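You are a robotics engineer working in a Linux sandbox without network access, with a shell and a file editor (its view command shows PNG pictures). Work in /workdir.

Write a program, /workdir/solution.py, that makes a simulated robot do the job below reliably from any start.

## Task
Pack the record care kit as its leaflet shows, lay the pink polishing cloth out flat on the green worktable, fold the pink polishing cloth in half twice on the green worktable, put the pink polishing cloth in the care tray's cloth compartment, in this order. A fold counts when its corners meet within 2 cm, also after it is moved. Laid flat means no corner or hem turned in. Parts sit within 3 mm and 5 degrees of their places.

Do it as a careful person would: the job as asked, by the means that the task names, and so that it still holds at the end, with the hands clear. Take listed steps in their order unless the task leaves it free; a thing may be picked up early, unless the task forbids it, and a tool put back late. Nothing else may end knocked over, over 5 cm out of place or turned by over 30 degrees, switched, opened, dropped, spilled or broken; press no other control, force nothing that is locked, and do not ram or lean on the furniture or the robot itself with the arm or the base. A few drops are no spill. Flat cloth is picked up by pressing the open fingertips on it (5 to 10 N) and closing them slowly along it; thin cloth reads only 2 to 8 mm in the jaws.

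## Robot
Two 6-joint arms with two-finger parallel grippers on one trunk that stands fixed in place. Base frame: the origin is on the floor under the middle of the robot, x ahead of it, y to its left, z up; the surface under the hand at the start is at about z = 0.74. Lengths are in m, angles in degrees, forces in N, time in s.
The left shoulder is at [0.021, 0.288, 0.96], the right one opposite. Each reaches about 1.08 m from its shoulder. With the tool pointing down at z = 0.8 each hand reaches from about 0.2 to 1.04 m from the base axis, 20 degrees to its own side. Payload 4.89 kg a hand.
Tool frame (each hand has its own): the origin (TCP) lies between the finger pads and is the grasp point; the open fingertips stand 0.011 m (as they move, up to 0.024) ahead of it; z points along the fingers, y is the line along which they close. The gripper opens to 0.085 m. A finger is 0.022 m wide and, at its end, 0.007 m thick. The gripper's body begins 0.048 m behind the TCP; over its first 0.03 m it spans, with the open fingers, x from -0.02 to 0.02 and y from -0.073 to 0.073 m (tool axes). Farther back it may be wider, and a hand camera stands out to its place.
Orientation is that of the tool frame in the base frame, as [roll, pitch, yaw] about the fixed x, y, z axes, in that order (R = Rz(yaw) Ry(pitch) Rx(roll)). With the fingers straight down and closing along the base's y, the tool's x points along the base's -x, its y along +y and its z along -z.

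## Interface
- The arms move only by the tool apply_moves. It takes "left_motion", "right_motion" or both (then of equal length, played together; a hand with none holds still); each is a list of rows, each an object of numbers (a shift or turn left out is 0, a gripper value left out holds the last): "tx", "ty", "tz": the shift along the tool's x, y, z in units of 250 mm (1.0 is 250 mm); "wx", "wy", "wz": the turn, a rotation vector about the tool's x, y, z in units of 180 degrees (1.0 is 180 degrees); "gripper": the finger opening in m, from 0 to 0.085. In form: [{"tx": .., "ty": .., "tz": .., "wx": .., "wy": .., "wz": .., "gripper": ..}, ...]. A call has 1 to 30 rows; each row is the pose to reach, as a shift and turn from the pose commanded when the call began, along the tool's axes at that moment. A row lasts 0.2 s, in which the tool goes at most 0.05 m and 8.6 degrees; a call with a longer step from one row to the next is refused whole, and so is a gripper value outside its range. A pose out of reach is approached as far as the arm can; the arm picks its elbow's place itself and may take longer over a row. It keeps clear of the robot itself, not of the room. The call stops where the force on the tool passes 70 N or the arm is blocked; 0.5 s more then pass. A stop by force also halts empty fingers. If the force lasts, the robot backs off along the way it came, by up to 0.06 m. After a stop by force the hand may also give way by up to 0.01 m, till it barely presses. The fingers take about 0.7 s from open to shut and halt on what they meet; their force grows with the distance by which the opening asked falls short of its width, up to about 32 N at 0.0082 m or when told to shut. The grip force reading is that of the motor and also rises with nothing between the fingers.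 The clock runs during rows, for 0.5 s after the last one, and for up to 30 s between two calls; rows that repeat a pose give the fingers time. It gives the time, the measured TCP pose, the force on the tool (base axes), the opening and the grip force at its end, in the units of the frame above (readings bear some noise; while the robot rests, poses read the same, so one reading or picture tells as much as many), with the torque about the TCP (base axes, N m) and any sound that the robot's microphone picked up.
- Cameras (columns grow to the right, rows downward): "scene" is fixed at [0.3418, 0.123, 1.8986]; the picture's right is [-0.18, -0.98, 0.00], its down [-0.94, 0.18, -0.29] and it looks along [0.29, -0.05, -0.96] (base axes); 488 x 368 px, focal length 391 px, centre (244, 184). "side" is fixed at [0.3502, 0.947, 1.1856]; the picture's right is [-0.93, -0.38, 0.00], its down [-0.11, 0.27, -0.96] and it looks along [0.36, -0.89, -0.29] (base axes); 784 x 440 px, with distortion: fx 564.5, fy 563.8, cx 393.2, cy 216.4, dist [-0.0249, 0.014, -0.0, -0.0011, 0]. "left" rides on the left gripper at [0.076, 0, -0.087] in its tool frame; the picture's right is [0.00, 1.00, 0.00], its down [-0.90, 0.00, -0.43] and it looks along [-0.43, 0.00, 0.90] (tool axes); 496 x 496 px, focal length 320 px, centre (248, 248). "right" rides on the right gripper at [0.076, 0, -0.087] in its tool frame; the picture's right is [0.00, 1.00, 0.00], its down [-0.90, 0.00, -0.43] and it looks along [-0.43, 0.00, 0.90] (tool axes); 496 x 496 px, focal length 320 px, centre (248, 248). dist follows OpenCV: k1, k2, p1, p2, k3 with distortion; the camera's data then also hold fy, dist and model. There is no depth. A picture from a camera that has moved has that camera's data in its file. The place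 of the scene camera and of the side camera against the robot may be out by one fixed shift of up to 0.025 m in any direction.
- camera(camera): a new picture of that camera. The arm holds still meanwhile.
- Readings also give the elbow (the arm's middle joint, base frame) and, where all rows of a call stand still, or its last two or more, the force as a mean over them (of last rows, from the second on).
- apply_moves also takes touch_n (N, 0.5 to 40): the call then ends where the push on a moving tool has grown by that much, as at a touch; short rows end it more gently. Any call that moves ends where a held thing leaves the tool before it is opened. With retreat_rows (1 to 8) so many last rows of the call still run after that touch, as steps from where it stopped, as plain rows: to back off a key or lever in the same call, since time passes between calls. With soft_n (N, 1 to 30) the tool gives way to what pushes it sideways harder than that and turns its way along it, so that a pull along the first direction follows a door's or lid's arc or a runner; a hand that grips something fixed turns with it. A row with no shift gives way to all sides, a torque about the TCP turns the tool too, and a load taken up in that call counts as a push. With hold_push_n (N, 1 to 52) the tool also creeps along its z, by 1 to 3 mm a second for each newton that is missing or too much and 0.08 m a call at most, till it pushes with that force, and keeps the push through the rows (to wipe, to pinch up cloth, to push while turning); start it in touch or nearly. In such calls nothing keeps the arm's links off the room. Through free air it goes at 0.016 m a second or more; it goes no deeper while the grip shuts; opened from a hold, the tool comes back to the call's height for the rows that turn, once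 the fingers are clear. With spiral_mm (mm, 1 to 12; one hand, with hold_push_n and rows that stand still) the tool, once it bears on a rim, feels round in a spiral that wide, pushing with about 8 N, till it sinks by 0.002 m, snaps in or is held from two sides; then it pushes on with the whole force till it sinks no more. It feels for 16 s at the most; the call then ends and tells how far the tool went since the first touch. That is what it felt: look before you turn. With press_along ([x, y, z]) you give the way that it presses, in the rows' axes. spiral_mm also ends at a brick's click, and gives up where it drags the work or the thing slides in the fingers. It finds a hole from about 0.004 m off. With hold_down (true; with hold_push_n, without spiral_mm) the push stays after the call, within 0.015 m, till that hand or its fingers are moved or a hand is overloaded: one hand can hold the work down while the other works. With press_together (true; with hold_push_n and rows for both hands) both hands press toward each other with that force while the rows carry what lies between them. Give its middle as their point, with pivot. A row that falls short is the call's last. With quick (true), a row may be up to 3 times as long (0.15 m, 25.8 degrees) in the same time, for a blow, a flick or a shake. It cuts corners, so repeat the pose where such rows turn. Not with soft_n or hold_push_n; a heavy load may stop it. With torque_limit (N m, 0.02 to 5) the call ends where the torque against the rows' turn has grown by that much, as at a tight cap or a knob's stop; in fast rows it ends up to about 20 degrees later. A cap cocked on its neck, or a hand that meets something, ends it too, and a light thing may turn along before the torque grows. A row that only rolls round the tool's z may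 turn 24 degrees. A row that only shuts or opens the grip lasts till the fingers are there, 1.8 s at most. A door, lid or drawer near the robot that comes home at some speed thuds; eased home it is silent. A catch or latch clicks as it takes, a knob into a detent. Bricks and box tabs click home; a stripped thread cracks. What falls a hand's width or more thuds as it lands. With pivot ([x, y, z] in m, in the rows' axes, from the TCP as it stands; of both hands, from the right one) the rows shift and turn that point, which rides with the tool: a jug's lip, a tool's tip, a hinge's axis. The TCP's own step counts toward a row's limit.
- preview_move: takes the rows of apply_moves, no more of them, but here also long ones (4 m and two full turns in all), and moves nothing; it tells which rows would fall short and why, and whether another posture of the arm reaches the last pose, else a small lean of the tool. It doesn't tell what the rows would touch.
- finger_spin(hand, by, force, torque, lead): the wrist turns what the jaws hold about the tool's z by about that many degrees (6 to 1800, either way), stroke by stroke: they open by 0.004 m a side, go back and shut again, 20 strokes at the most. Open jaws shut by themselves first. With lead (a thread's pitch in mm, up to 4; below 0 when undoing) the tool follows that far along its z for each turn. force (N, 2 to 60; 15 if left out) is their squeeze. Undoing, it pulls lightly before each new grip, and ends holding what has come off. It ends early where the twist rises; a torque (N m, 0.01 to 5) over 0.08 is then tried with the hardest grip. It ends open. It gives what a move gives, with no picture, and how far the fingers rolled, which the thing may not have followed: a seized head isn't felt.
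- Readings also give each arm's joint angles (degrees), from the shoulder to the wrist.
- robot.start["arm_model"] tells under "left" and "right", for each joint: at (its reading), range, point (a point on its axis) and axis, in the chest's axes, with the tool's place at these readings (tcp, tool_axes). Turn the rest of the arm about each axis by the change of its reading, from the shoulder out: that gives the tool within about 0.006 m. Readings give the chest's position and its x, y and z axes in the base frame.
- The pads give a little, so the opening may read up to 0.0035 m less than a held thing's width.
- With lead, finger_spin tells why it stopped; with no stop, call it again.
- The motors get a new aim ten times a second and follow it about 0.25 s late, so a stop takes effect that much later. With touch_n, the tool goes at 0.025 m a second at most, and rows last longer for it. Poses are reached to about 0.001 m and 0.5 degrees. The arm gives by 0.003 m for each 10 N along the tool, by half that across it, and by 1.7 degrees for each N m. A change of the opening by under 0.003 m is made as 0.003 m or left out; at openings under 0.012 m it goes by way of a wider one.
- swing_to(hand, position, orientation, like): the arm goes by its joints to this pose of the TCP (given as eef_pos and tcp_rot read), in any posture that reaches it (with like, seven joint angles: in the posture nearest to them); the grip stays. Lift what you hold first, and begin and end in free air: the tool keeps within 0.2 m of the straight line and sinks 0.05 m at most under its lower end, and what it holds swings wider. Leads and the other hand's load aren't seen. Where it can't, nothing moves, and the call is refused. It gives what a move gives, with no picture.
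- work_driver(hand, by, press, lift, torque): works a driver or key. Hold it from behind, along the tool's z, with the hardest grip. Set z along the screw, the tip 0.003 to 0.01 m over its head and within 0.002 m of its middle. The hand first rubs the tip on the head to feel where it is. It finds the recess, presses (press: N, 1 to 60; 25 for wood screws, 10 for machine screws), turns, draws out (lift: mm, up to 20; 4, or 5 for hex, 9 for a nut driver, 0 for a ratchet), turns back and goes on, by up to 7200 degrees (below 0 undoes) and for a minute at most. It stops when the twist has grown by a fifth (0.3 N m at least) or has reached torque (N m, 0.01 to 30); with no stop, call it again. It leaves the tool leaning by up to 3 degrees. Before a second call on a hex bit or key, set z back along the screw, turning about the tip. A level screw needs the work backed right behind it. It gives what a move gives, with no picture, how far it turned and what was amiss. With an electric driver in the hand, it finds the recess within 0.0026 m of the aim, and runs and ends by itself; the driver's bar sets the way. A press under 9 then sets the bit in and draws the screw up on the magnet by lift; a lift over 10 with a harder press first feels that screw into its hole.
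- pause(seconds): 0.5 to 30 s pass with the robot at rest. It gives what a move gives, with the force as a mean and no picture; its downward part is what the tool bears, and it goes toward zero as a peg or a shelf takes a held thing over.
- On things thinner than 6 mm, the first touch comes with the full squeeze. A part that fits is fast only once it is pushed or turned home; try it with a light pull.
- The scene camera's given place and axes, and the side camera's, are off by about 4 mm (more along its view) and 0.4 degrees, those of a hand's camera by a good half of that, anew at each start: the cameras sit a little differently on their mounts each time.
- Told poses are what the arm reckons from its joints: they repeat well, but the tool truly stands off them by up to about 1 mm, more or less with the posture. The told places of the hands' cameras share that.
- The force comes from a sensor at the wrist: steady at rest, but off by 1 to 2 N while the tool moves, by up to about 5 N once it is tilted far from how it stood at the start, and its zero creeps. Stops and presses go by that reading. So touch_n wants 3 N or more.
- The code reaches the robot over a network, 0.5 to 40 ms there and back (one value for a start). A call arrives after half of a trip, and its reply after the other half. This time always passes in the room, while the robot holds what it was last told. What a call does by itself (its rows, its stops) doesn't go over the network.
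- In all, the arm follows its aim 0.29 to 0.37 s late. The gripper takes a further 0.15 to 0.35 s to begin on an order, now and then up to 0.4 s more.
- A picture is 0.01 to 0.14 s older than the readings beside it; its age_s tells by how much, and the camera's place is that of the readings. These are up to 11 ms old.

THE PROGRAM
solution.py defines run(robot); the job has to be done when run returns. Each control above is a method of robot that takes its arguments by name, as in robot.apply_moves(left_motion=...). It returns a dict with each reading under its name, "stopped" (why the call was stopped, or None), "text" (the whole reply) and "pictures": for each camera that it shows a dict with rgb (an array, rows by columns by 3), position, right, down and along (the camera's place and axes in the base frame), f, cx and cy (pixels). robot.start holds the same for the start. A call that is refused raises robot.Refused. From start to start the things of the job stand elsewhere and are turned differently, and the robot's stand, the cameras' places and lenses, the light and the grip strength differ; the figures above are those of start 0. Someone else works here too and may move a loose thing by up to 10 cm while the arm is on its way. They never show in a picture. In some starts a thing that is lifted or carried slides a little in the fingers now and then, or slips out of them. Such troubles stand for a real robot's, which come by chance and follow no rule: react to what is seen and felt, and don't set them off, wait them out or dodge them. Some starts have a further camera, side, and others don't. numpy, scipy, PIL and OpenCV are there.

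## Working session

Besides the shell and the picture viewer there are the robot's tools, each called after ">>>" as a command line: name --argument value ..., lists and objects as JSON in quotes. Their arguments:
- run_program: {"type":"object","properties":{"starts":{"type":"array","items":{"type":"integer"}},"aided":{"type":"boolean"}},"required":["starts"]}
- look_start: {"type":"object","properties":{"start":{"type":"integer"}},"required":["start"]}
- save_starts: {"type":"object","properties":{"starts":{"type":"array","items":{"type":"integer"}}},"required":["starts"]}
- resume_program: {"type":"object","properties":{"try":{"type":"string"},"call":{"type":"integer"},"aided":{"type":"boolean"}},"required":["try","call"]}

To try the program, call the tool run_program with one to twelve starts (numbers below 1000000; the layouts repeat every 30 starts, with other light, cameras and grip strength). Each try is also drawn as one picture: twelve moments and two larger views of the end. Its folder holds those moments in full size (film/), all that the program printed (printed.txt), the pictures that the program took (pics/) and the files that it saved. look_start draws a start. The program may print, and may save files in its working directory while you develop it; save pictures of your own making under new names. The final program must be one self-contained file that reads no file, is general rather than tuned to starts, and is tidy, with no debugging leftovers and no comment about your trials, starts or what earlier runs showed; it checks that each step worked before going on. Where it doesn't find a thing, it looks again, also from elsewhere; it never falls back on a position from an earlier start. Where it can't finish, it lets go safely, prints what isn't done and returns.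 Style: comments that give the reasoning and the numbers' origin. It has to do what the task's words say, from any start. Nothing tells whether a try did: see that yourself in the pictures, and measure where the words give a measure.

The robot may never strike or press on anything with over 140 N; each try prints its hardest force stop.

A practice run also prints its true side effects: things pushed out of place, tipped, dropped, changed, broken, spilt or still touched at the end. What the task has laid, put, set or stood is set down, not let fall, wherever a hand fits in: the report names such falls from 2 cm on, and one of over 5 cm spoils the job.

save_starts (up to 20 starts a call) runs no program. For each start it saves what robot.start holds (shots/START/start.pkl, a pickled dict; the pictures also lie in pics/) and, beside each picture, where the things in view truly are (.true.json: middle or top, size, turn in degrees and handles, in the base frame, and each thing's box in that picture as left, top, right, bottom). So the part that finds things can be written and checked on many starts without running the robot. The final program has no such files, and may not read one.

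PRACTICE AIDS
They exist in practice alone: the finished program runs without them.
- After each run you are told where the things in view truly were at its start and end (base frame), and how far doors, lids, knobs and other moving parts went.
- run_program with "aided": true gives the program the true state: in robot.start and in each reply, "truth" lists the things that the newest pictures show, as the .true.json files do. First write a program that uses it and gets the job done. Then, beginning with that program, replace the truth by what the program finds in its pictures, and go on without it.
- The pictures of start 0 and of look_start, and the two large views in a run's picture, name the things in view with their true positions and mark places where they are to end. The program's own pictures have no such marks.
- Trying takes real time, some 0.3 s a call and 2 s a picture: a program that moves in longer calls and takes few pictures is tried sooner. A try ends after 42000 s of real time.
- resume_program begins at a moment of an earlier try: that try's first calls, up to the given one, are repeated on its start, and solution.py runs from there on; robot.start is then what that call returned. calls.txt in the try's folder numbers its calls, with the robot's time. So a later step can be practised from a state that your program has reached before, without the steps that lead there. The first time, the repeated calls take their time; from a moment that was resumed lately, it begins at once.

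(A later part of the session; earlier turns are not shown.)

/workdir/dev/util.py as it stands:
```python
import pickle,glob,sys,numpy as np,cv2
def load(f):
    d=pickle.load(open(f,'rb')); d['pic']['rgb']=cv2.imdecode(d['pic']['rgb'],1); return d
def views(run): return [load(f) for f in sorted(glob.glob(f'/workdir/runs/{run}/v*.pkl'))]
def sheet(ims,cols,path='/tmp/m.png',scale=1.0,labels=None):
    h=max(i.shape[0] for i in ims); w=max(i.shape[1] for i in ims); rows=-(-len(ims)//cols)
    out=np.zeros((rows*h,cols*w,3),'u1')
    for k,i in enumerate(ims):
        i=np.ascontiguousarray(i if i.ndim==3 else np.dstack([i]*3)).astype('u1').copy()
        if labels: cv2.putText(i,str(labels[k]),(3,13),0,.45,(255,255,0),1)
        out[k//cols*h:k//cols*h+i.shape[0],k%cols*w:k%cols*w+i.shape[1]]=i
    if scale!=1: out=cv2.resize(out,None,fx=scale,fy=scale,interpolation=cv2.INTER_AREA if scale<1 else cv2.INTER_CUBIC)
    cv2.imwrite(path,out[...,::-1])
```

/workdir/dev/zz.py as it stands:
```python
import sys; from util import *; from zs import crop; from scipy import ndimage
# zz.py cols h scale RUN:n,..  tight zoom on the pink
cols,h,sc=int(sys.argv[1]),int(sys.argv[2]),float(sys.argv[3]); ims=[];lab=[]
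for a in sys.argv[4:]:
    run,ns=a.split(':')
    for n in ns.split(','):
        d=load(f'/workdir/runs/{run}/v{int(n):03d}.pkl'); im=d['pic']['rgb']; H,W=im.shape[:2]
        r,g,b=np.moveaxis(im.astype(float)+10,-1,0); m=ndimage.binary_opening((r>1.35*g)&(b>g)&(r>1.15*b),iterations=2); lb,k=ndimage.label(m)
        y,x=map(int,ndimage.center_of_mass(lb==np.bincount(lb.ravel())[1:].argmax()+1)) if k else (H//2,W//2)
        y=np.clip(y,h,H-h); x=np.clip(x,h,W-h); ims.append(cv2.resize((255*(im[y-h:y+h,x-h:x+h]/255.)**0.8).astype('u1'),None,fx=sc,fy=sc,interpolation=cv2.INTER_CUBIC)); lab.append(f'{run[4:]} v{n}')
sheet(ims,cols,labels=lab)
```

```bash
cd /workdir; grep -n -A40 'fold_twice' runs/055_start121/log.txt | cut -c1-220 | head -70; ls runs/055_start121/pics | tail -30
```

```text
179:> fold_twice 
180- [132] apply 8 {'quick': True} real 5/1431 t 220.5  ('r', [0.4508, -0.2996, 1.0209], [180.0, -0.1, -179.9], [0.0, -0.1, -0.2], 0.0852)
181- [133] apply 8 {'quick': True} real 6/1437 t 222.9  ('l', [0.6702, 0.2352, 0.857], [-179.9, 0.3, 60.0], [0.9, 0.5, 0.0], 0.064)
182- [134] apply 4  real 6/1443 t 224.3  ('l', [0.6707, 0.2356, 0.7874], [-179.9, -0.1, 60.0], [0.6, 0.2, -0.1], 0.064)
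183- [135] apply 4  real 8/1452 t 225.8  ('l', [0.671, 0.2356, 0.7604], [-179.9, -0.1, 60.0], [0.6, 0.0, -0.2], 0.064)
184- [136] apply 8 {'hold_push_n': 7.0} real 103/1555 t 233.8  ('l', [0.6712, 0.2358, 0.7632], [-180.0, 0.0, 60.0], [-0.3, 0.0, 5.5], 0.004)
185- [137] apply 2  real 11/1566 t 234.9  ('l', [0.671, 0.2357, 0.7705], [-179.9, 0.0, 60.0], [0.6, 0.0, -0.4], 0.004)
186: [138] pic v031 left fold_twice:
187-CLOTH taken 443,192,8 675,245,14 677,244,11 442,192,1 open 0.48 top 30 d 238 4 241 7 x 240 239
188-  PINCH l 671,236 g64 lean0 -> 4.0;
189-< take  -> True
190- [139] apply 3  real 13/1581 t 236.3  ('l', [0.6753, 0.2431, 0.7678], [-179.9, 20.0, 60.0], [0.5, -0.1, -1.0], 0.004)
191- [140] apply 8 {'quick': True} real 23/1604 t 238.6  ('r', [0.6829, 0.107, 0.8616], [179.7, 4.6, -75.1], [0.3, -0.9, 0.2], 0.0464)
192: [141] pic v032 right fold_twice:
193-CLOTH end 444,192,8 676,247,9 677,245,6 443,193,1 open 0.48 top 32 d 238 4 240 7 x 239 239
194-  END [array([666., 268.]), array([713., 145.])] tips [671. 236.   6.] [683. 109.  98.]
195: [142] pic v033 side fold_twice:
196- [143] apply 4  real 14/1621 t 240.1  ('r', [0.683, 0.1436, 0.7926], [-179.8, 4.8, -75.0], [-0.1, -0.9, 0.3], 0.0464)
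197- [144] apply 4  real 13/1634 t 241.6  ('r', [0.6825, 0.1438, 0.7653], [180.0, 5.3, -74.5], [0.1, -1.0, 0.1], 0.0464)
198- [145] apply 8 {'hold_push_n': 7.0} real 44/1678 t 245.4  ('r', [0.6836, 0.1442, 0.7659], [-179.8, 5.1, -74.6], [-0.1, -0.1, 7.1], 0.004)
199- [146] apply 2  real 12/1690 t 246.4  ('r', [0.6827, 0.1441, 0.7719], [179.9, 5.0, -74.6], [0.2, -0.8, 0.7], 0.004)
200: [147] pic v034 left fold_twice:
201-CLOTH taken 455,174,8 676,247,9 677,245,6 453,175,1 open 0.45 top 36 d 233 4 235 7 x 233 234
202-  PINCH r 683,146 g46 lean5 -> 4.0;
203- [148] apply 11  real 30/1721 t 249.3  ('l', [0.7072, 0.2406, 1.0226], [169.9, 9.8, 59.0], [1.2, -0.5, -1.3], 0.004) ('r', [0.7316, 0.1432, 1.007], [-176.3, 9.8, -74.4], [-1.2, 0.6, 0.1], 0.004)
204: [149] pic v035 side fold_twice:
205-CLOTH hanging 646,252,61 713,246,266 714,244,262 653,239,53 open 0.1 top 281 d 216 5 218 17 x 212 221
206-  GRIP l:2/11 r:2/99 91 [-0.9656 -0.2598]
207- [150] apply 6 {'quick': True} real 23/1746 t 251.5  ('l', [0.465, 0.1744, 0.8374], [159.6, -0.6, 60.2], [1.6, 0.4, 0.1], 0.004) ('r', [0.4902, 0.0792, 0.822], [-164.8, 9.5, -73.5], [-0.3, -1.0, 0.5], 0.004)
208-< drape (left,right),[-0.966 -0.26 ],((0.205,0.08),(0.16,0.155),(0.12,0.2),(0.095,0.225),(0.075,0.245)),15 -> True
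209: [151] pic v036 side fold_twice:
210-CLOTH hanging 597,254,1 475,181,82 477,179,80 612,247,4 open 0.37 top 93 d 164 3 169 17 x 162 171
211-  GRIP l:2/11 r:2/99 91 [0.9656 0.2598]
212- [152] apply 5  real 19/1767 t 253.2  ('l', [0.5337, 0.1929, 0.8682], [170.2, 9.8, 59.1], [1.2, -0.3, -0.6], 0.004) ('r', [0.559, 0.0972, 0.8526], [-179.7, 9.9, -74.7], [0.2, -0.3, 0.4], 0.004)
213-< drape (left,right),[0.966 0.26 ],((0.095,0.03),(0.105,0.065)) -> True
214: [153] pic v037 right fold_twice:
215-CLOTH end 598,254,1 539,199,111 541,197,108 613,247,4 open 0.27 top 126 d 136 4 136 17 x 134 139
216-  END [array([618., 237.]), array([657., 143.])] tips [535. 188. 105.] [558. 101.  89.]
217: [154] pic v038 side fold_twice:
218- [155] apply 8  real 32/1802 t 255.5  ('l', [0.6132, 0.2239, 0.772], [179.8, 17.2, 67.5], [0.7, 0.5, -0.6], 0.004) ('r', [0.616, 0.1322, 0.7725], [179.9, 7.1, -67.2], [0.1, -1.1, 2.2], 0.004)
219: [156] pic v039 side fold_twice:
220-CLOTH laid 596,256,1 614,229,14 615,227,10 611,251,4 open 0.26 top 39 d 35 5 25 16 x 36 24
221-  TIPS [610. 217.   9.] [615. 135.   9.]
222- [157] apply 7 {'hold_push_n': 4.0} real 44/1847 t 258.4  ('l', [0.6116, 0.2216, 0.7654], [179.9, 17.1, 67.5], [1.6, 0.6, 3.5], 0.046) ('r', [0.6156, 0.1331, 0.7641], [179.7, 7.0, -67.2], [-0.3, 0.0, 2.2], 0.046)
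223: [158] pic v040 scene fold_twice:
224-CLOTH letgo 571,262,1 605,234,15 611,236,4 588,258,3 open 0.27 top 36 d 46 13 32 18 x 48 32
225- [159] apply 1  real 8/1855 t 259.3  ('l', [0.6116, 0.2216, 0.7654], [179.9, 17.1, 67.5], [1.5, 0.7, 3.4], 0.046) ('r', [0.6156, 0.133, 0.764], [179.7, 7.0, -67.2], [-0.1, 0.1, 2.4], 0.046)
226- [160] apply 2  real 9/1864 t 260.4  ('l', [0.6174, 0.2349, 0.8115], [179.8, 17.2, 67.5], [0.6, 0.4, -0.9], 0.046) ('r', [0.6178, 0.1274, 0.8122], [179.8, 7.1, -67.2], [-0.3, -0.7, 0.0], 0.046)
227: [161] pic v041 side fold_twice:
228-CLOTH before 573,262,1 603,234,59 611,237,2 589,259,5 open 0.27 top 59 d 71 58 31 17 x 45 61
229- [162] apply 2  real 7/1873 t 261.5  ('r', [0.6177, 0.0676, 0.8729], [179.8, 7.2, -67.3], [0.2, -1.0, 0.2], 0.046)
230- [163] apply 7  real 8/1881 t 263.5  ('l', [0.612, 0.2209, 0.8274], [180.0, 0.2, 67.5], [0.8, 0.3, -0.4], 0.0)
231- [164] apply 5  real 8/1889 t 265.2  ('l', [0.612, 0.2212, 0.7725], [179.8, -0.2, 67.5], [0.7, -0.1, 0.3], 0.0)
232- [165] apply 8 {'hold_push_n': 7.0} real 21/1910 t 267.4  ('l', [0.6118, 0.2212, 0.767], [179.9, -0.2, 67.5], [-0.5, 0.5, 7.4], 0.0)
233- [166] apply 3  real 7/1917 t 268.7  ('l', [0.6118, 0.2209, 0.8148], [179.8, -0.3, 67.5], [0.6, -0.3, -0.5], 0.0)
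234: [167] pic v042 scene fold_twice:
235-CLOTH letgo 572,262,1 605,247,3 611,241,6 588,260,4 open 0.28 top 30 d 36 9 30 16 x 45 21
236- [168] apply 1  real 3/1921 t 270.0  ('l', [0.6118, 0.221, 0.8148], [179.8, -0.3, 67.5], [0.4, -0.2, -0.5], 0.022) ('r', [0.6178, 0.0675, 0.8731], [179.7, 7.1, -67.2], [0.0, -0.4, 0.4], 0.046)
237- [169] apply 3  real 3/1924 t 271.2  ('l', [0.6117, 0.2209, 0.8644], [179.8, -0.3, 67.5], [0.7, -0.1, -0.4], 0.022) ('r', [0.6202, 0.062, 0.9226], [179.8, 7.1, -67.2], [0.5, -0.6, 0.2], 0.046)
238:< fold_twice  -> None
239- [170] apply 1  real 2/1926 t 272.1  ('l', [0.6115, 0.2212, 0.8895], [179.8, -0.3, 67.5], [0.6, 0.4, -0.4], 0.022)
240- [171] apply 8 {'quick': True} real 5/1931 t 274.3  ('l', [0.4196, 0.6199, 1.0206], [180.0, -0.2, -179.8], [1.1, -0.2, -0.5], 0.022)
241- [172] apply 7 {'quick': True} real 4/1935 t 276.4  ('r', [0.6244, 0.1649, 0.9791], [-179.9, -11.8, 179.9], [1.0, -0.6, 0.1], 0.0848)
242- [173] pic v043 right 
243-CLOTH see 572,262,1 605,247,3 611,241,6 588,260,4 open 0.28 top 30 d 36 9 30 16 x 45 21
244-  OUT sides [117. 122. 130. 127.] span [138. 142.] area 0.257  True 549,84:0.51- 651,161:0.51- 483,196:0.39- 567,259:0.27*0 611,239:0.21*2
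245-> put_away 
246- [174] apply 7 {'quick': True} real 5/1941 t 278.6  ('r', [0.7218, -0.2005, 0.9992], [-180.0, -11.8, 180.0], [0.7, -0.2, -0.1], 0.0848)
247- [175] pic v044 right put_away:
248-> stow 
181_right.json
181_right.png
182_side.json
182_side.png
184_side.json
184_side.png
186_scene.json
186_scene.png
189_side.json
189_side.png
195_scene.json
195_scene.png
201_right.json
201_right.png
203_right.json
203_right.png
211_side.json
211_side.png
214_side.json
214_side.png
216_scene.json
216_scene.png
219_side.json
219_side.png
226_right.json
226_right.png
228_right.json
228_right.png
229_scene.json
229_scene.png
```

```bash
cd /workdir/dev; python zz.py 4 90 2 055_start121:30,31,32,33,34,35,36,38; grep -E "^\[|CLOTH|^>" ../runs/038_start8/log.txt | tail -12 | cut -c1-200
```

```text
CLOTH taken 685,284,3 682,284,1 447,214,15 450,215,21 open 0.47 top 44 d 4 246 7 246 x 248 243
CLOTH before 685,284,3 682,284,1 447,214,15 450,215,21 open 0.47 top 44 d 4 246 7 246 x 248 243
CLOTH letgo 685,284,3 682,284,1 447,214,15 450,215,21 open 0.47 top 44 d 4 246 7 246 x 248 243
CLOTH after 685,284,3 682,284,1 437,213,1 440,218,2 open 0.51 top 15 d 4 255 6 254 x 258 251
CLOTH see 685,284,3 682,284,1 437,213,1 440,218,2 open 0.51 top 15 d 4 255 6 254 x 258 251
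> stow 
CLOTH taken 672,287,3 668,286,1 443,217,15 448,221,30 open 0.44 top 51 d 5 236 16 235 x 240 231
CLOTH before 617,57,2 613,36,1 640,-20,191 646,-21,207 open 0.2 top 225 d 21 200 17 221 x 205 216
CLOTH letgo 617,58,3 613,36,1 640,-20,191 646,-21,207 open 0.2 top 225 d 22 200 17 221 x 205 216
CLOTH after 634,44,8 631,31,7 654,-27,16 634,-20,41 open 0.26 top 64 d 13 63 33 72 x 74 61
CLOTH see 634,44,8 631,31,7 654,-27,16 633,-20,41 open 0.26 top 64 d 13 63 33 72 x 74 61
CLOTH end 634,44,8 631,31,7 654,-27,16 633,-20,41 open 0.26 top 64 d 13 63 33 72 x 74 61
```

View /tmp/m.png

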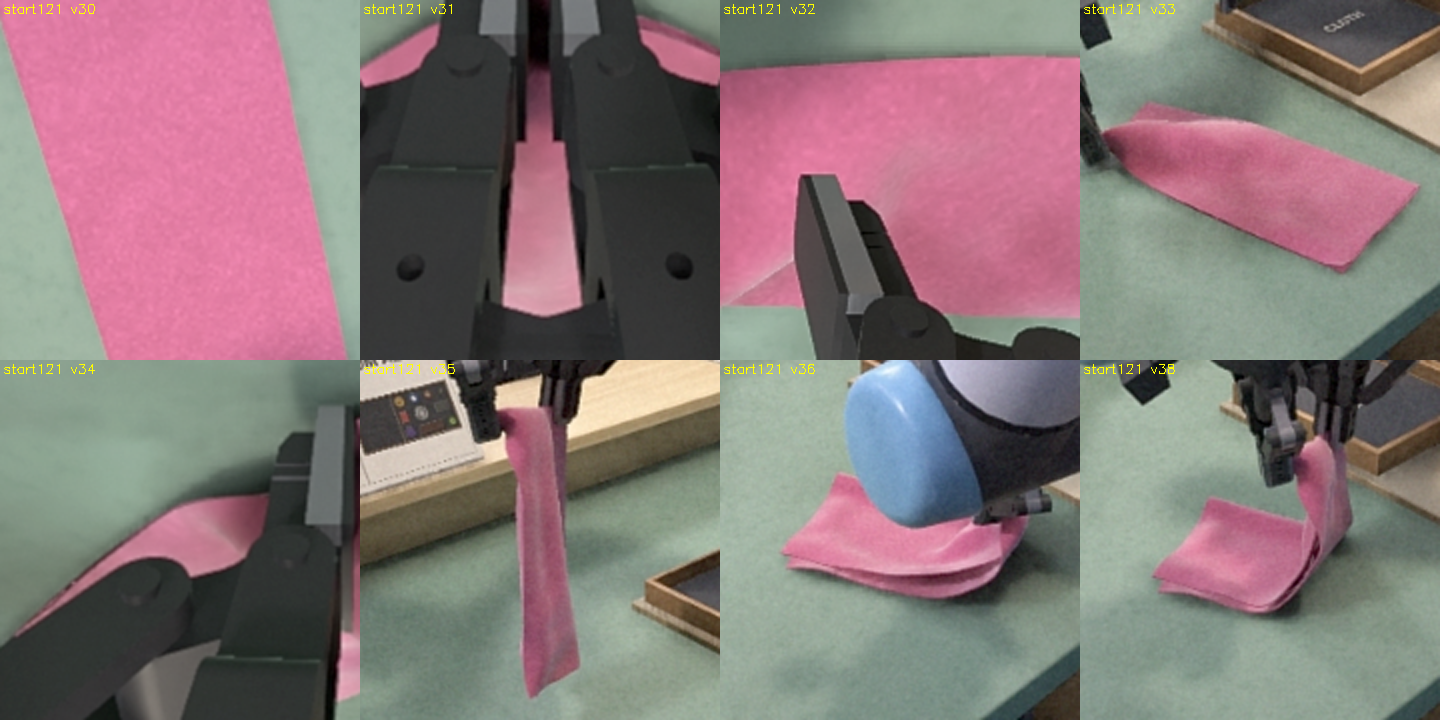

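```bash
cd /workdir; grep -il tent dev/*.py; for r in runs/049_* runs/046_*; do awk -v r=${r##*/} '/^> fold_twice/{f=1; print r, "   ", substr(last,11)} /^CLOTH see/{last=$0} f&&/^CLOTH (taken|hanging)/{print "      ", substr($0,7,130)} f&&/PINCH/{print "      ", $0} f&&/^CLOTH see/{print "      ", substr($0,7,130); exit}' $r/log.txt; done | sed 's/ open [0-9.]*//' | head -64 | cut -c1-140
```

```text
049_start30     688,293,17 685,285,12 439,226,1 444,227,9 top 17 d 10 253 9 253 x 258 248
       taken 672,291,14 667,287,11 457,233,1 463,234,9 top 30 d 7 217 10 217 x 223 211
         PINCH l 568,261 g46 lean0 -> 2.5; r 596,150 g46 lean5 -> 3.5;
       hanging 746,303,30 737,249,1 716,262,1 703,288,28 top 151 d 62 25 40 46 x 58 58
       see 603,267,11 634,225,15 630,243,7 578,270,1 top 29 d 52 20 59 27 x 36 73
049_start32     480,277,4 729,343,6 729,343,4 483,276,2 top 11 d 258 2 255 4 x 258 255
       taken 496,281,4 713,339,6 714,339,5 499,281,2 top 29 d 225 1 223 4 x 226 222
         PINCH l 606,307 g47 lean0 -> 6.0; r 636,196 g46 lean5 -> 3.2;
       hanging 760,347,20 778,351,26 780,347,20 767,342,18 top 150 d 19 7 14 9 x 20 16
       see 637,319,1 643,319,8 647,318,9 644,315,1 top 14 d 9 4 9 8 x 13 8
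049_start34     690,393,2 687,390,1 442,327,2 441,328,3 top 14 d 4 253 2 257 x 257 254
       taken 675,391,3 673,388,1 460,333,2 462,335,3 top 31 d 4 220 3 220 x 223 218
         PINCH l 568,359 g46 lean1 -> 3.6; r 595,249 g46 lean5 -> 3.1;
       hanging 739,402,27 742,397,23 726,393,21 717,398,25 top 152 d 7 17 11 22 x 17 25
       see 603,369,4 605,366,3 602,366,1 592,368,1 top 18 d 4 4 10 11 x 4 13
049_start36     438,222,2 685,284,4 688,288,1 440,221,1 top 6 d 255 6 257 2 x 259 253
       taken 457,229,3 669,281,4 672,286,1 458,228,1 top 30 d 218 7 222 2 x 222 218
         PINCH l 566,253 g46 lean1 -> 4.1; r 596,143 g46 lean5 -> 4.1;
       hanging 715,295,21 738,299,30 733,299,21 717,295,21 top 149 d 25 10 16 2 x 18 23
       see 595,264,1 599,260,8 603,265,5 599,262,2 top 14 d 9 7 6 5 x 9 6
049_start40     687,238,1 443,175,10 441,175,12 688,239,19 top 20 d 252 3 255 18 x 254 253
       taken 674,234,1 461,181,10 461,181,12 673,236,13 top 28 d 220 2 219 12 x 220 219
         PINCH l 568,207 g46 lean0 -> 4.4; r 596,98 g46 lean5 -> 3.2;
       hanging 743,247,24 724,238,21 720,239,20 758,254,34 top 148 d 21 4 43 19 x 25 40
       see 606,212,4 605,211,2 596,212,1 602,215,21 top 22 d 2 9 21 18 x 10 20
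049_start46     734,295,1 485,225,5 485,226,10 732,291,3 top 10 d 259 5 256 5 x 259 256
       taken 721,292,1 502,234,5 503,234,9 718,288,3 top 29 d 227 4 222 5 x 226 223
         PINCH l 611,258 g46 lean1 -> 2.3; r 640,147 g46 lean5 -> 6.0;
       hanging 758,265,1 750,251,1 754,299,23 780,298,31 top 148 d 16 53 27 50 x 41 63
       see 680,246,1 669,219,1 642,269,1 643,265,3 top 26 d 29 57 5 42 x 44 53
049_start50     478,216,1 490,219,7 729,281,7 726,284,2 top 17 d 14 247 7 257 x 259 245
       taken 490,220,1 503,224,6 710,278,7 710,280,3 top 33 d 14 214 4 228 x 228 214
         PINCH l 605,248 g46 lean1 -> 2.8; r 633,139 g46 lean5 -> 3.2;
       hanging 776,285,9 767,287,33 789,301,41 768,291,37 top 151 d 26 27 24 30 x 38 6
       see 661,250,6 633,253,1 635,261,8 629,264,2 top 21 d 29 11 9 35 x 28 12
046_start1     688,293,10 687,293,2 439,226,1 442,225,3 top 13 d 8 257 4 255 x 258 254
         PINCH l 566,258 g46 lean0 -> 2.4; r 594,148 g46 lean5 -> 4.0;
       hanging 678,285,25 663,248,1 657,246,1 658,270,23 top 150 d 47 6 33 25 x 50 32
       see 602,259,21 639,236,2 637,236,1 587,261,12 top 29 d 48 2 57 18 x 46 59
046_start15     690,259,9 687,255,7 439,189,1 442,193,2 top 12 d 5 257 5 257 x 261 253
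         PINCH l 567,223 g46 lean0 -> 2.7; r 595,113 g46 lean5 -> 3.1;
       hanging 673,249,23 671,216,1 654,213,1 656,237,23 top 151 d 40 17 33 21 x 46 34
       see 603,232,7 638,202,6 636,202,5 599,226,6 top 27 d 46 2 44 7 x 45 46
046_start18     688,291,15 686,292,1 441,226,3 443,227,5 top 15 d 14 254 3 253 x 256 252
         PINCH l 564,259 g46 lean0 -> 3.6; r 593,148 g46 lean5 -> 3.2;
       hanging 684,284,28 664,282,23 654,276,20 650,281,32 top 151 d 21 12 14 34 x 32 17
       see 601,263,27 603,267,9 602,266,8 578,261,13 top 27 d 19 2 25 27 x 19 26
046_start21     689,344,3 687,342,1 440,274,2 440,277,4 top 11 d 3 256 4 258 x 259 255
         PINCH l 566,307 g46 lean0 -> 2.7; r 595,197 g46 lean5 -> 3.1;
       hanging 671,335,23 679,307,1 655,312,3 637,328,23 top 150 d 36 25 31 35 x 34 52
       see 595,322,1 630,300,5 625,300,1 597,315,1 top 27 d 42 6 32 7 x 37 36
046_start24     689,239,5 688,237,4 441,171,1 442,169,3 top 12 d 2 256 3 257 x 257 255
         PINCH l 565,204 g46 lean0 -> 4.6; r 594,94 g46 lean5 -> 3.0;
       hanging 676,233,26 677,226,21 656,223,21 656,219,26 top 151 d 9 21 6 24 x 23 23
       see 602,212,13 604,211,12 602,210,8 584,208,9 top 19 d 2 5 18 19 x 5 20
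046_start27     689,295,8 686,292,1 438,224,3 441,227,4 top 12 d 8 257 4 257 x 261 253
         PINCH l 566,259 g46 lean0 -> 3.6; r 594,148 g46 lean5 -> 3.1;
       hanging 678,289,25 665,281,19 649,278,20 639,277,29 top 151 d 16 16 13 41 x 31 28
       see 602,270,10 606,269,3 599,268,1 580,270,1 top 23 d 8 7 19 24 x 10 26
046_start28     440,276,3 443,278,3 691,344,6 689,341,4 top 13 d 4 257 4 257 x 260 254
         PINCH l 567,307 g46 lean0 -> 2.9; r 595,198 g46 lean5 -> 3.1;
       hanging 641,333,26 641,334,30 682,346,31 682,339,27 top 151 d 4 43 8 41 x 43 41
       see 591,323,1 580,324,3 596,324,10 603,320,8 top 23 d 11 17 8 14 x 10 24
046_start3     690,340,10 687,336,6 439,269,3 441,272,3 top 12 d 6 257 4 258 x 261 254
```

```bash
cd /workdir; for r in 049_start30 049_start46 049_start50 049_start36 054_start91 054_start92 054_start97 054_start111 054_start114; do echo $r $(awk '/^> fold_twice/{f=1} f&&/pic v/{printf "%s:%s ", $3, $4; n++} n>=3{exit}' runs/$r/log.txt) $(awk '/^> fold_twice/{f=1} f&&/PINCH/{print; exit}' runs/$r/log.txt); done
```

```text
049_start30 v036:left v037:left v038:side PINCH l 568,261 g46 lean0 -> 2.5; r 596,150 g46 lean5 -> 3.5;
049_start46 v040:left v041:left v042:side PINCH l 611,258 g46 lean1 -> 2.3; r 640,147 g46 lean5 -> 6.0;
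049_start50 v035:left v036:left v037:side PINCH l 605,248 g46 lean1 -> 2.8; r 633,139 g46 lean5 -> 3.2;
049_start36 v032:left v033:left v034:side PINCH l 566,253 g46 lean1 -> 4.1; r 596,143 g46 lean5 -> 4.1;
054_start91 v029:left v030:side v031:scene PINCH l 567,260 g46 lean9 -> 2.9; r 594,151 g46 lean5 -> 3.6;
054_start92 v026:left v027:side v028:scene PINCH l 611,308 g46 lean9 -> 2.9; r 639,201 g46 lean5 -> 3.6;
054_start97 v030:left v031:side v032:scene PINCH l 566,354 g46 lean9 -> 3.3; r 594,246 g46 lean5 -> 3.3;
054_start111 v027:left v028:side v029:scene PINCH l 566,302 g46 lean9 -> 2.7; r 596,193 g46 lean5 -> 3.2;
054_start114 v028:left v029:side v030:scene PINCH l 567,201 g46 lean9 -> 2.4; r 595,94 g46 lean5 -> 3.6;
```

```bash
cd /workdir/dev; python - <<'E'
from util import *
ims=[];lab=[]
for run,n,side in (('049_start30',37,0),('049_start46',41,0),('049_start36',33,0),('054_start91',29,0),('049_start30',38,1),('049_start46',42,1),('049_start36',34,1),('054_start91',30,1)):
    d=load(f'/workdir/runs/{run}/v{n:03d}.pkl'); im=d['pic']['rgb']
    if side:
        from scipy import ndimage
        r,g,b=np.moveaxis(im.astype(float)+10,-1,0); m=ndimage.binary_opening((r>1.35*g)&(b>g)&(r>1.15*b),iterations=2)
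        y,x=map(int,ndimage.center_of_mass(m)); y=np.clip(y,90,350); im=im[y-90:y+90,x-90:x+90]
    else: im=im[150:470,88:408]
    ims.append(cv2.resize((255*(im/255.)**0.7).astype('u1'),(360,360),interpolation=cv2.INTER_CUBIC)); lab.append(f'{run} v{n}')
sheet(ims,4,labels=lab)
E
```

```text
(no output)
```

View /tmp/m.png

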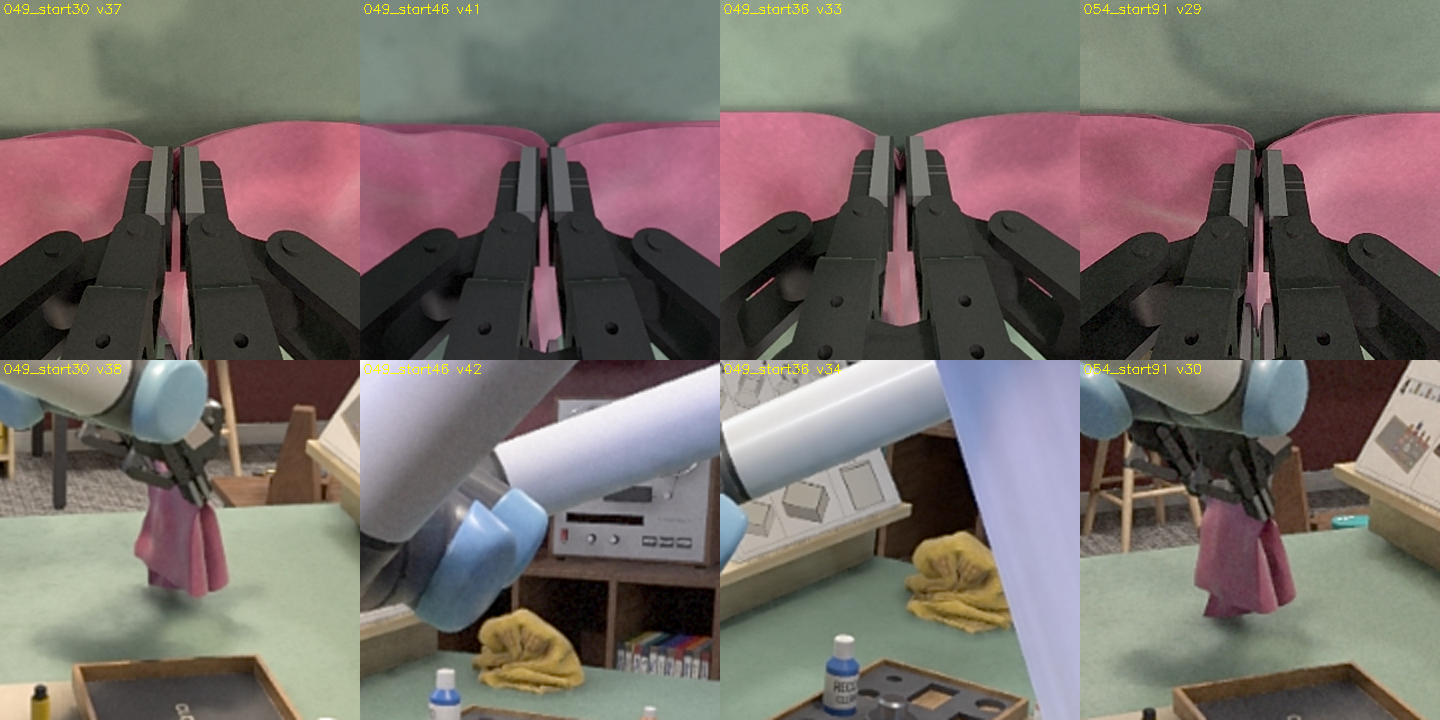

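```bash
cd /workdir; for r in runs/04[69]_* runs/05[345]_*; do n=${r##*start}; t=$(awk '/^> fold_twice/{f=1} f&&/real/{for(i=1;i<=NF;i++) if($i=="real"){split($(i+1),a,"/"); print a[2]; exit}}' $r/log.txt); echo "$((n%30)) $t $(grep -m1 ^SPOT $r/log.txt | cut -c5-)"; done | sort -n | awk '{if($1!=p){printf "\n%s %s %s %s %s :", $1, $(NF-2),$(NF-1),$3,$4; p=$1} printf " %s", $2}'; diff src_v049/66_fold.py src_v054/66_fold.py | head -120
```

```text
 [0.58 1839
1 [0.72, -0.18, 0.2 ] : [0.58 1071 1431 905
2 [0.77, -0.13, 0.245] 1.03 : [0.62 1422 728
3 [0.72, -0.13, [0.58 0.25] : 1806 2542
4 [0.62, -0.08, [0.58 0.3 : 1110
5 [0.62, -0.13, [0.58 0.25] : 1993 2262
6 [0.57, -0.18, [0.58 0.195] : 1064
7 [0.72, -0.08, 0.3 ] : [0.58 785 988
8 [0.62, -0.18, 0.2 ] : [0.58 2329
9 [0.62, -0.23, [0.58 0.15] : 1401
10 [0.67, -0.23, [0.58 0.15] : 2204
12 [0.57, -0.13, 0.245] 0.825 : [0.58 [0.58
13 [0.67, -0.23, 0.15] 0.9449999999999998 : [0.58 1063 1079 1167 1319 1507 1578 624 668 695 698 753 854 926 953
15 [0.67, -0.23, [0.58 0.165] : 3824
16 [0.77, -0.18, 0.205] 1.035 : [0.62 [0.62 2043
17 [0.57, -0.23, 0.15] 0.835 : [0.58
18 [0.62, -0.18, [0.58 0.2 : 1097
20 [0.77, -0.18, [0.62 0.19] : 1824
21 [0.72, -0.13, 0.25] 0.97 : [0.58 1146 1208 1256 729 899
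23 [0.62, -0.28, 0.095] 0.9000000000000001 : [0.58
24 [0.67, -0.23, 0.145] 0.9449999999999998 : [0.58 1251 2121 783
27 [0.67, -0.18, [0.58 0.2 : 1120 2307
28 [0.67, -0.13, [0.58 0.25] : 18409,11c9,12
< END_PINCHES = ((0.015, 0.064), (0.021, 0.076))
< STOW_REACH = 0.070                      # the held corner ends this far along the compartment's diagonal
< STOW_DRAG = 0.085
---
> LIP = 0.008                             # the first fold leaves the lower layer that much wider than the upper
> FIRMLY = True
> END_PINCHES = ((0.021, 0.076), (0.026, 0.085))
> STOW_REACH = 0.070                      # the held corners end this far along the compartment's diagonal
45c46
<             self.drape(HANDS, way, HALF_HANG, drag, LEAD)
---
>             self.drape(HANDS, way, trailing(HALF_HANG, drag), LEAD)
51c52
<         points = {hand: cloth.edge(out) - 0.010 * out for hand, out in outs.items()}
---
>         points = {hand: cloth.edge(out) - 0.010 * out + LIP / 2 * left_of(outs["left"]) for hand, out in outs.items()}
60c61,62
<         The pads overhang the edges, so that both layers rise. The right hand leans off to leave the wrists room.
---
>         A pinch is sure only of the layer that it touches. So the left hand leans outward, till its pads bear
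>         on the lower layer's lip; the upper layer then rides on the pleat. The right one's pads overhang the fold.
64,65c66,67
<         hems, fold = cloth.edge(out) - 0.005 * out, cloth.edge(-out) + 0.009 * out
<         left = self.pinches("left", heading - 180, [(hems, opening) for opening in FOLD_OPENINGS])
---
>         hems, fold = cloth.edge(out) - 0.008 * out, cloth.edge(-out) + 0.009 * out
>         left = self.pinches("left", heading - 180, [(hems, opening) for opening in FOLD_OPENINGS], 9 * out)
67c69
<         if self.take(firmly=True, left=left, right=right):
---
>         if self.take(firmly=FIRMLY, left=left, right=right):
73,74c75
<         # The cloth comes in over one of the tray's outer corners, where it brushes no part.
<         ways = sorted(toward(bearing(self.bench.tray[:2, 0]) + np.array([-45, 45])).T, key=lambda way: -way @ out)
---
>         ways = sorted(toward(bearing(self.bench.tray[:2, 0]) + 45 + 90 * np.arange(4)).T, key=lambda way: -way @ out)
88,92c89,90
<         """Take the folded cloth by the corner where both folds meet, and trail it into the tray.
< 
<         All four layers are joined there, so none can stay behind, and the loose corners come to lie flat.
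<         """
<         out = -unit(cloth.axis(AHEAD) + cloth.axis(LEFT))
---
>         """Take the folded cloth astride its four loose corners, which can't part then, and lay it into the tray."""
>         out = unit(cloth.axis(AHEAD) + cloth.axis(LEFT))
99,103c97,102
<             # It hangs 0.165 m below the fingertips, and is carried high enough to pass the tall bottle.
<             start = self.bay + (STOW_REACH - 0.165 - STOW_DRAG) * way
<             path = [self.reaching(hand, level(tip - 0.04 * out, TABLE_Z + 0.29), yaw),
<                     self.reaching(hand, level(start, TABLE_Z + 0.29), yaw + turn),
<                     self.reaching(hand, level(start, POCKET_FLOOR + 0.18), yaw + turn)]
---
>             # The corners rise on an arc about the far corner, so that the layers don't slide on one another.
>             path = [self.reaching(hand, level(tip - back * out, TABLE_Z + z), yaw)
>                     for back, z in ((0.03, 0.06), (0.08, 0.14), (0.10, 0.23), (0.10, 0.29))]
>             start = self.bay + (STOW_REACH - 0.19) * way
>             # Hanging 0.165 m below the fingertips, the cloth has to pass the tall bottle.
>             path += [self.reaching(hand, level(start, z), yaw + turn) for z in (TABLE_Z + 0.29, POCKET_FLOOR + 0.19)]
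105c104
<                     and self.drape([hand], way, 0.165, STOW_DRAG, ground=POCKET_FLOOR, low=0.008)):
---
>                     and self.drape([hand], way, trailing(0.165, 0.025, low=0.008), ground=POCKET_FLOOR)):
106a106,107
>                 self.let_go(hand)
>                 self.press_flat(hand, self.bay + (STOW_REACH - 0.015) * way)
107a109
>                 return
109a112,119
>     def press_flat(self, hand, point):
>         """Press down the pleat that the pinch has left standing; it holds the corners apart."""
>         over = with_tip(level(point, POCKET_FLOOR + 0.009), self.yaw(hand))
>         if (self.arms.move(grip={hand: 0.0}, settle=4, **{hand: shifted(over, 0.055 * UP)})
>                 and self.arms.move(step=0.015, settle=1, **{hand: over})):
>             self.arms.play({hand: [self.arms.aim[hand]] * 8}, hold_push_n=LIGHT_PRESS)
>         self.lift([hand], 0.05)
> 
136c146,147
<         return outside(CLOTH_BAY[1], points).max() < 0.002 and lies_folded(cloth, CLOTH_SIDE / 2)
---
>         # Laying it down leaves a wave or two in it, so its outline is less even than on the table.
>         return outside(CLOTH_BAY[1], points).max() < 0.002 and abs(cloth.spans() - CLOTH_SIDE / 2).max() < 0.027
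```

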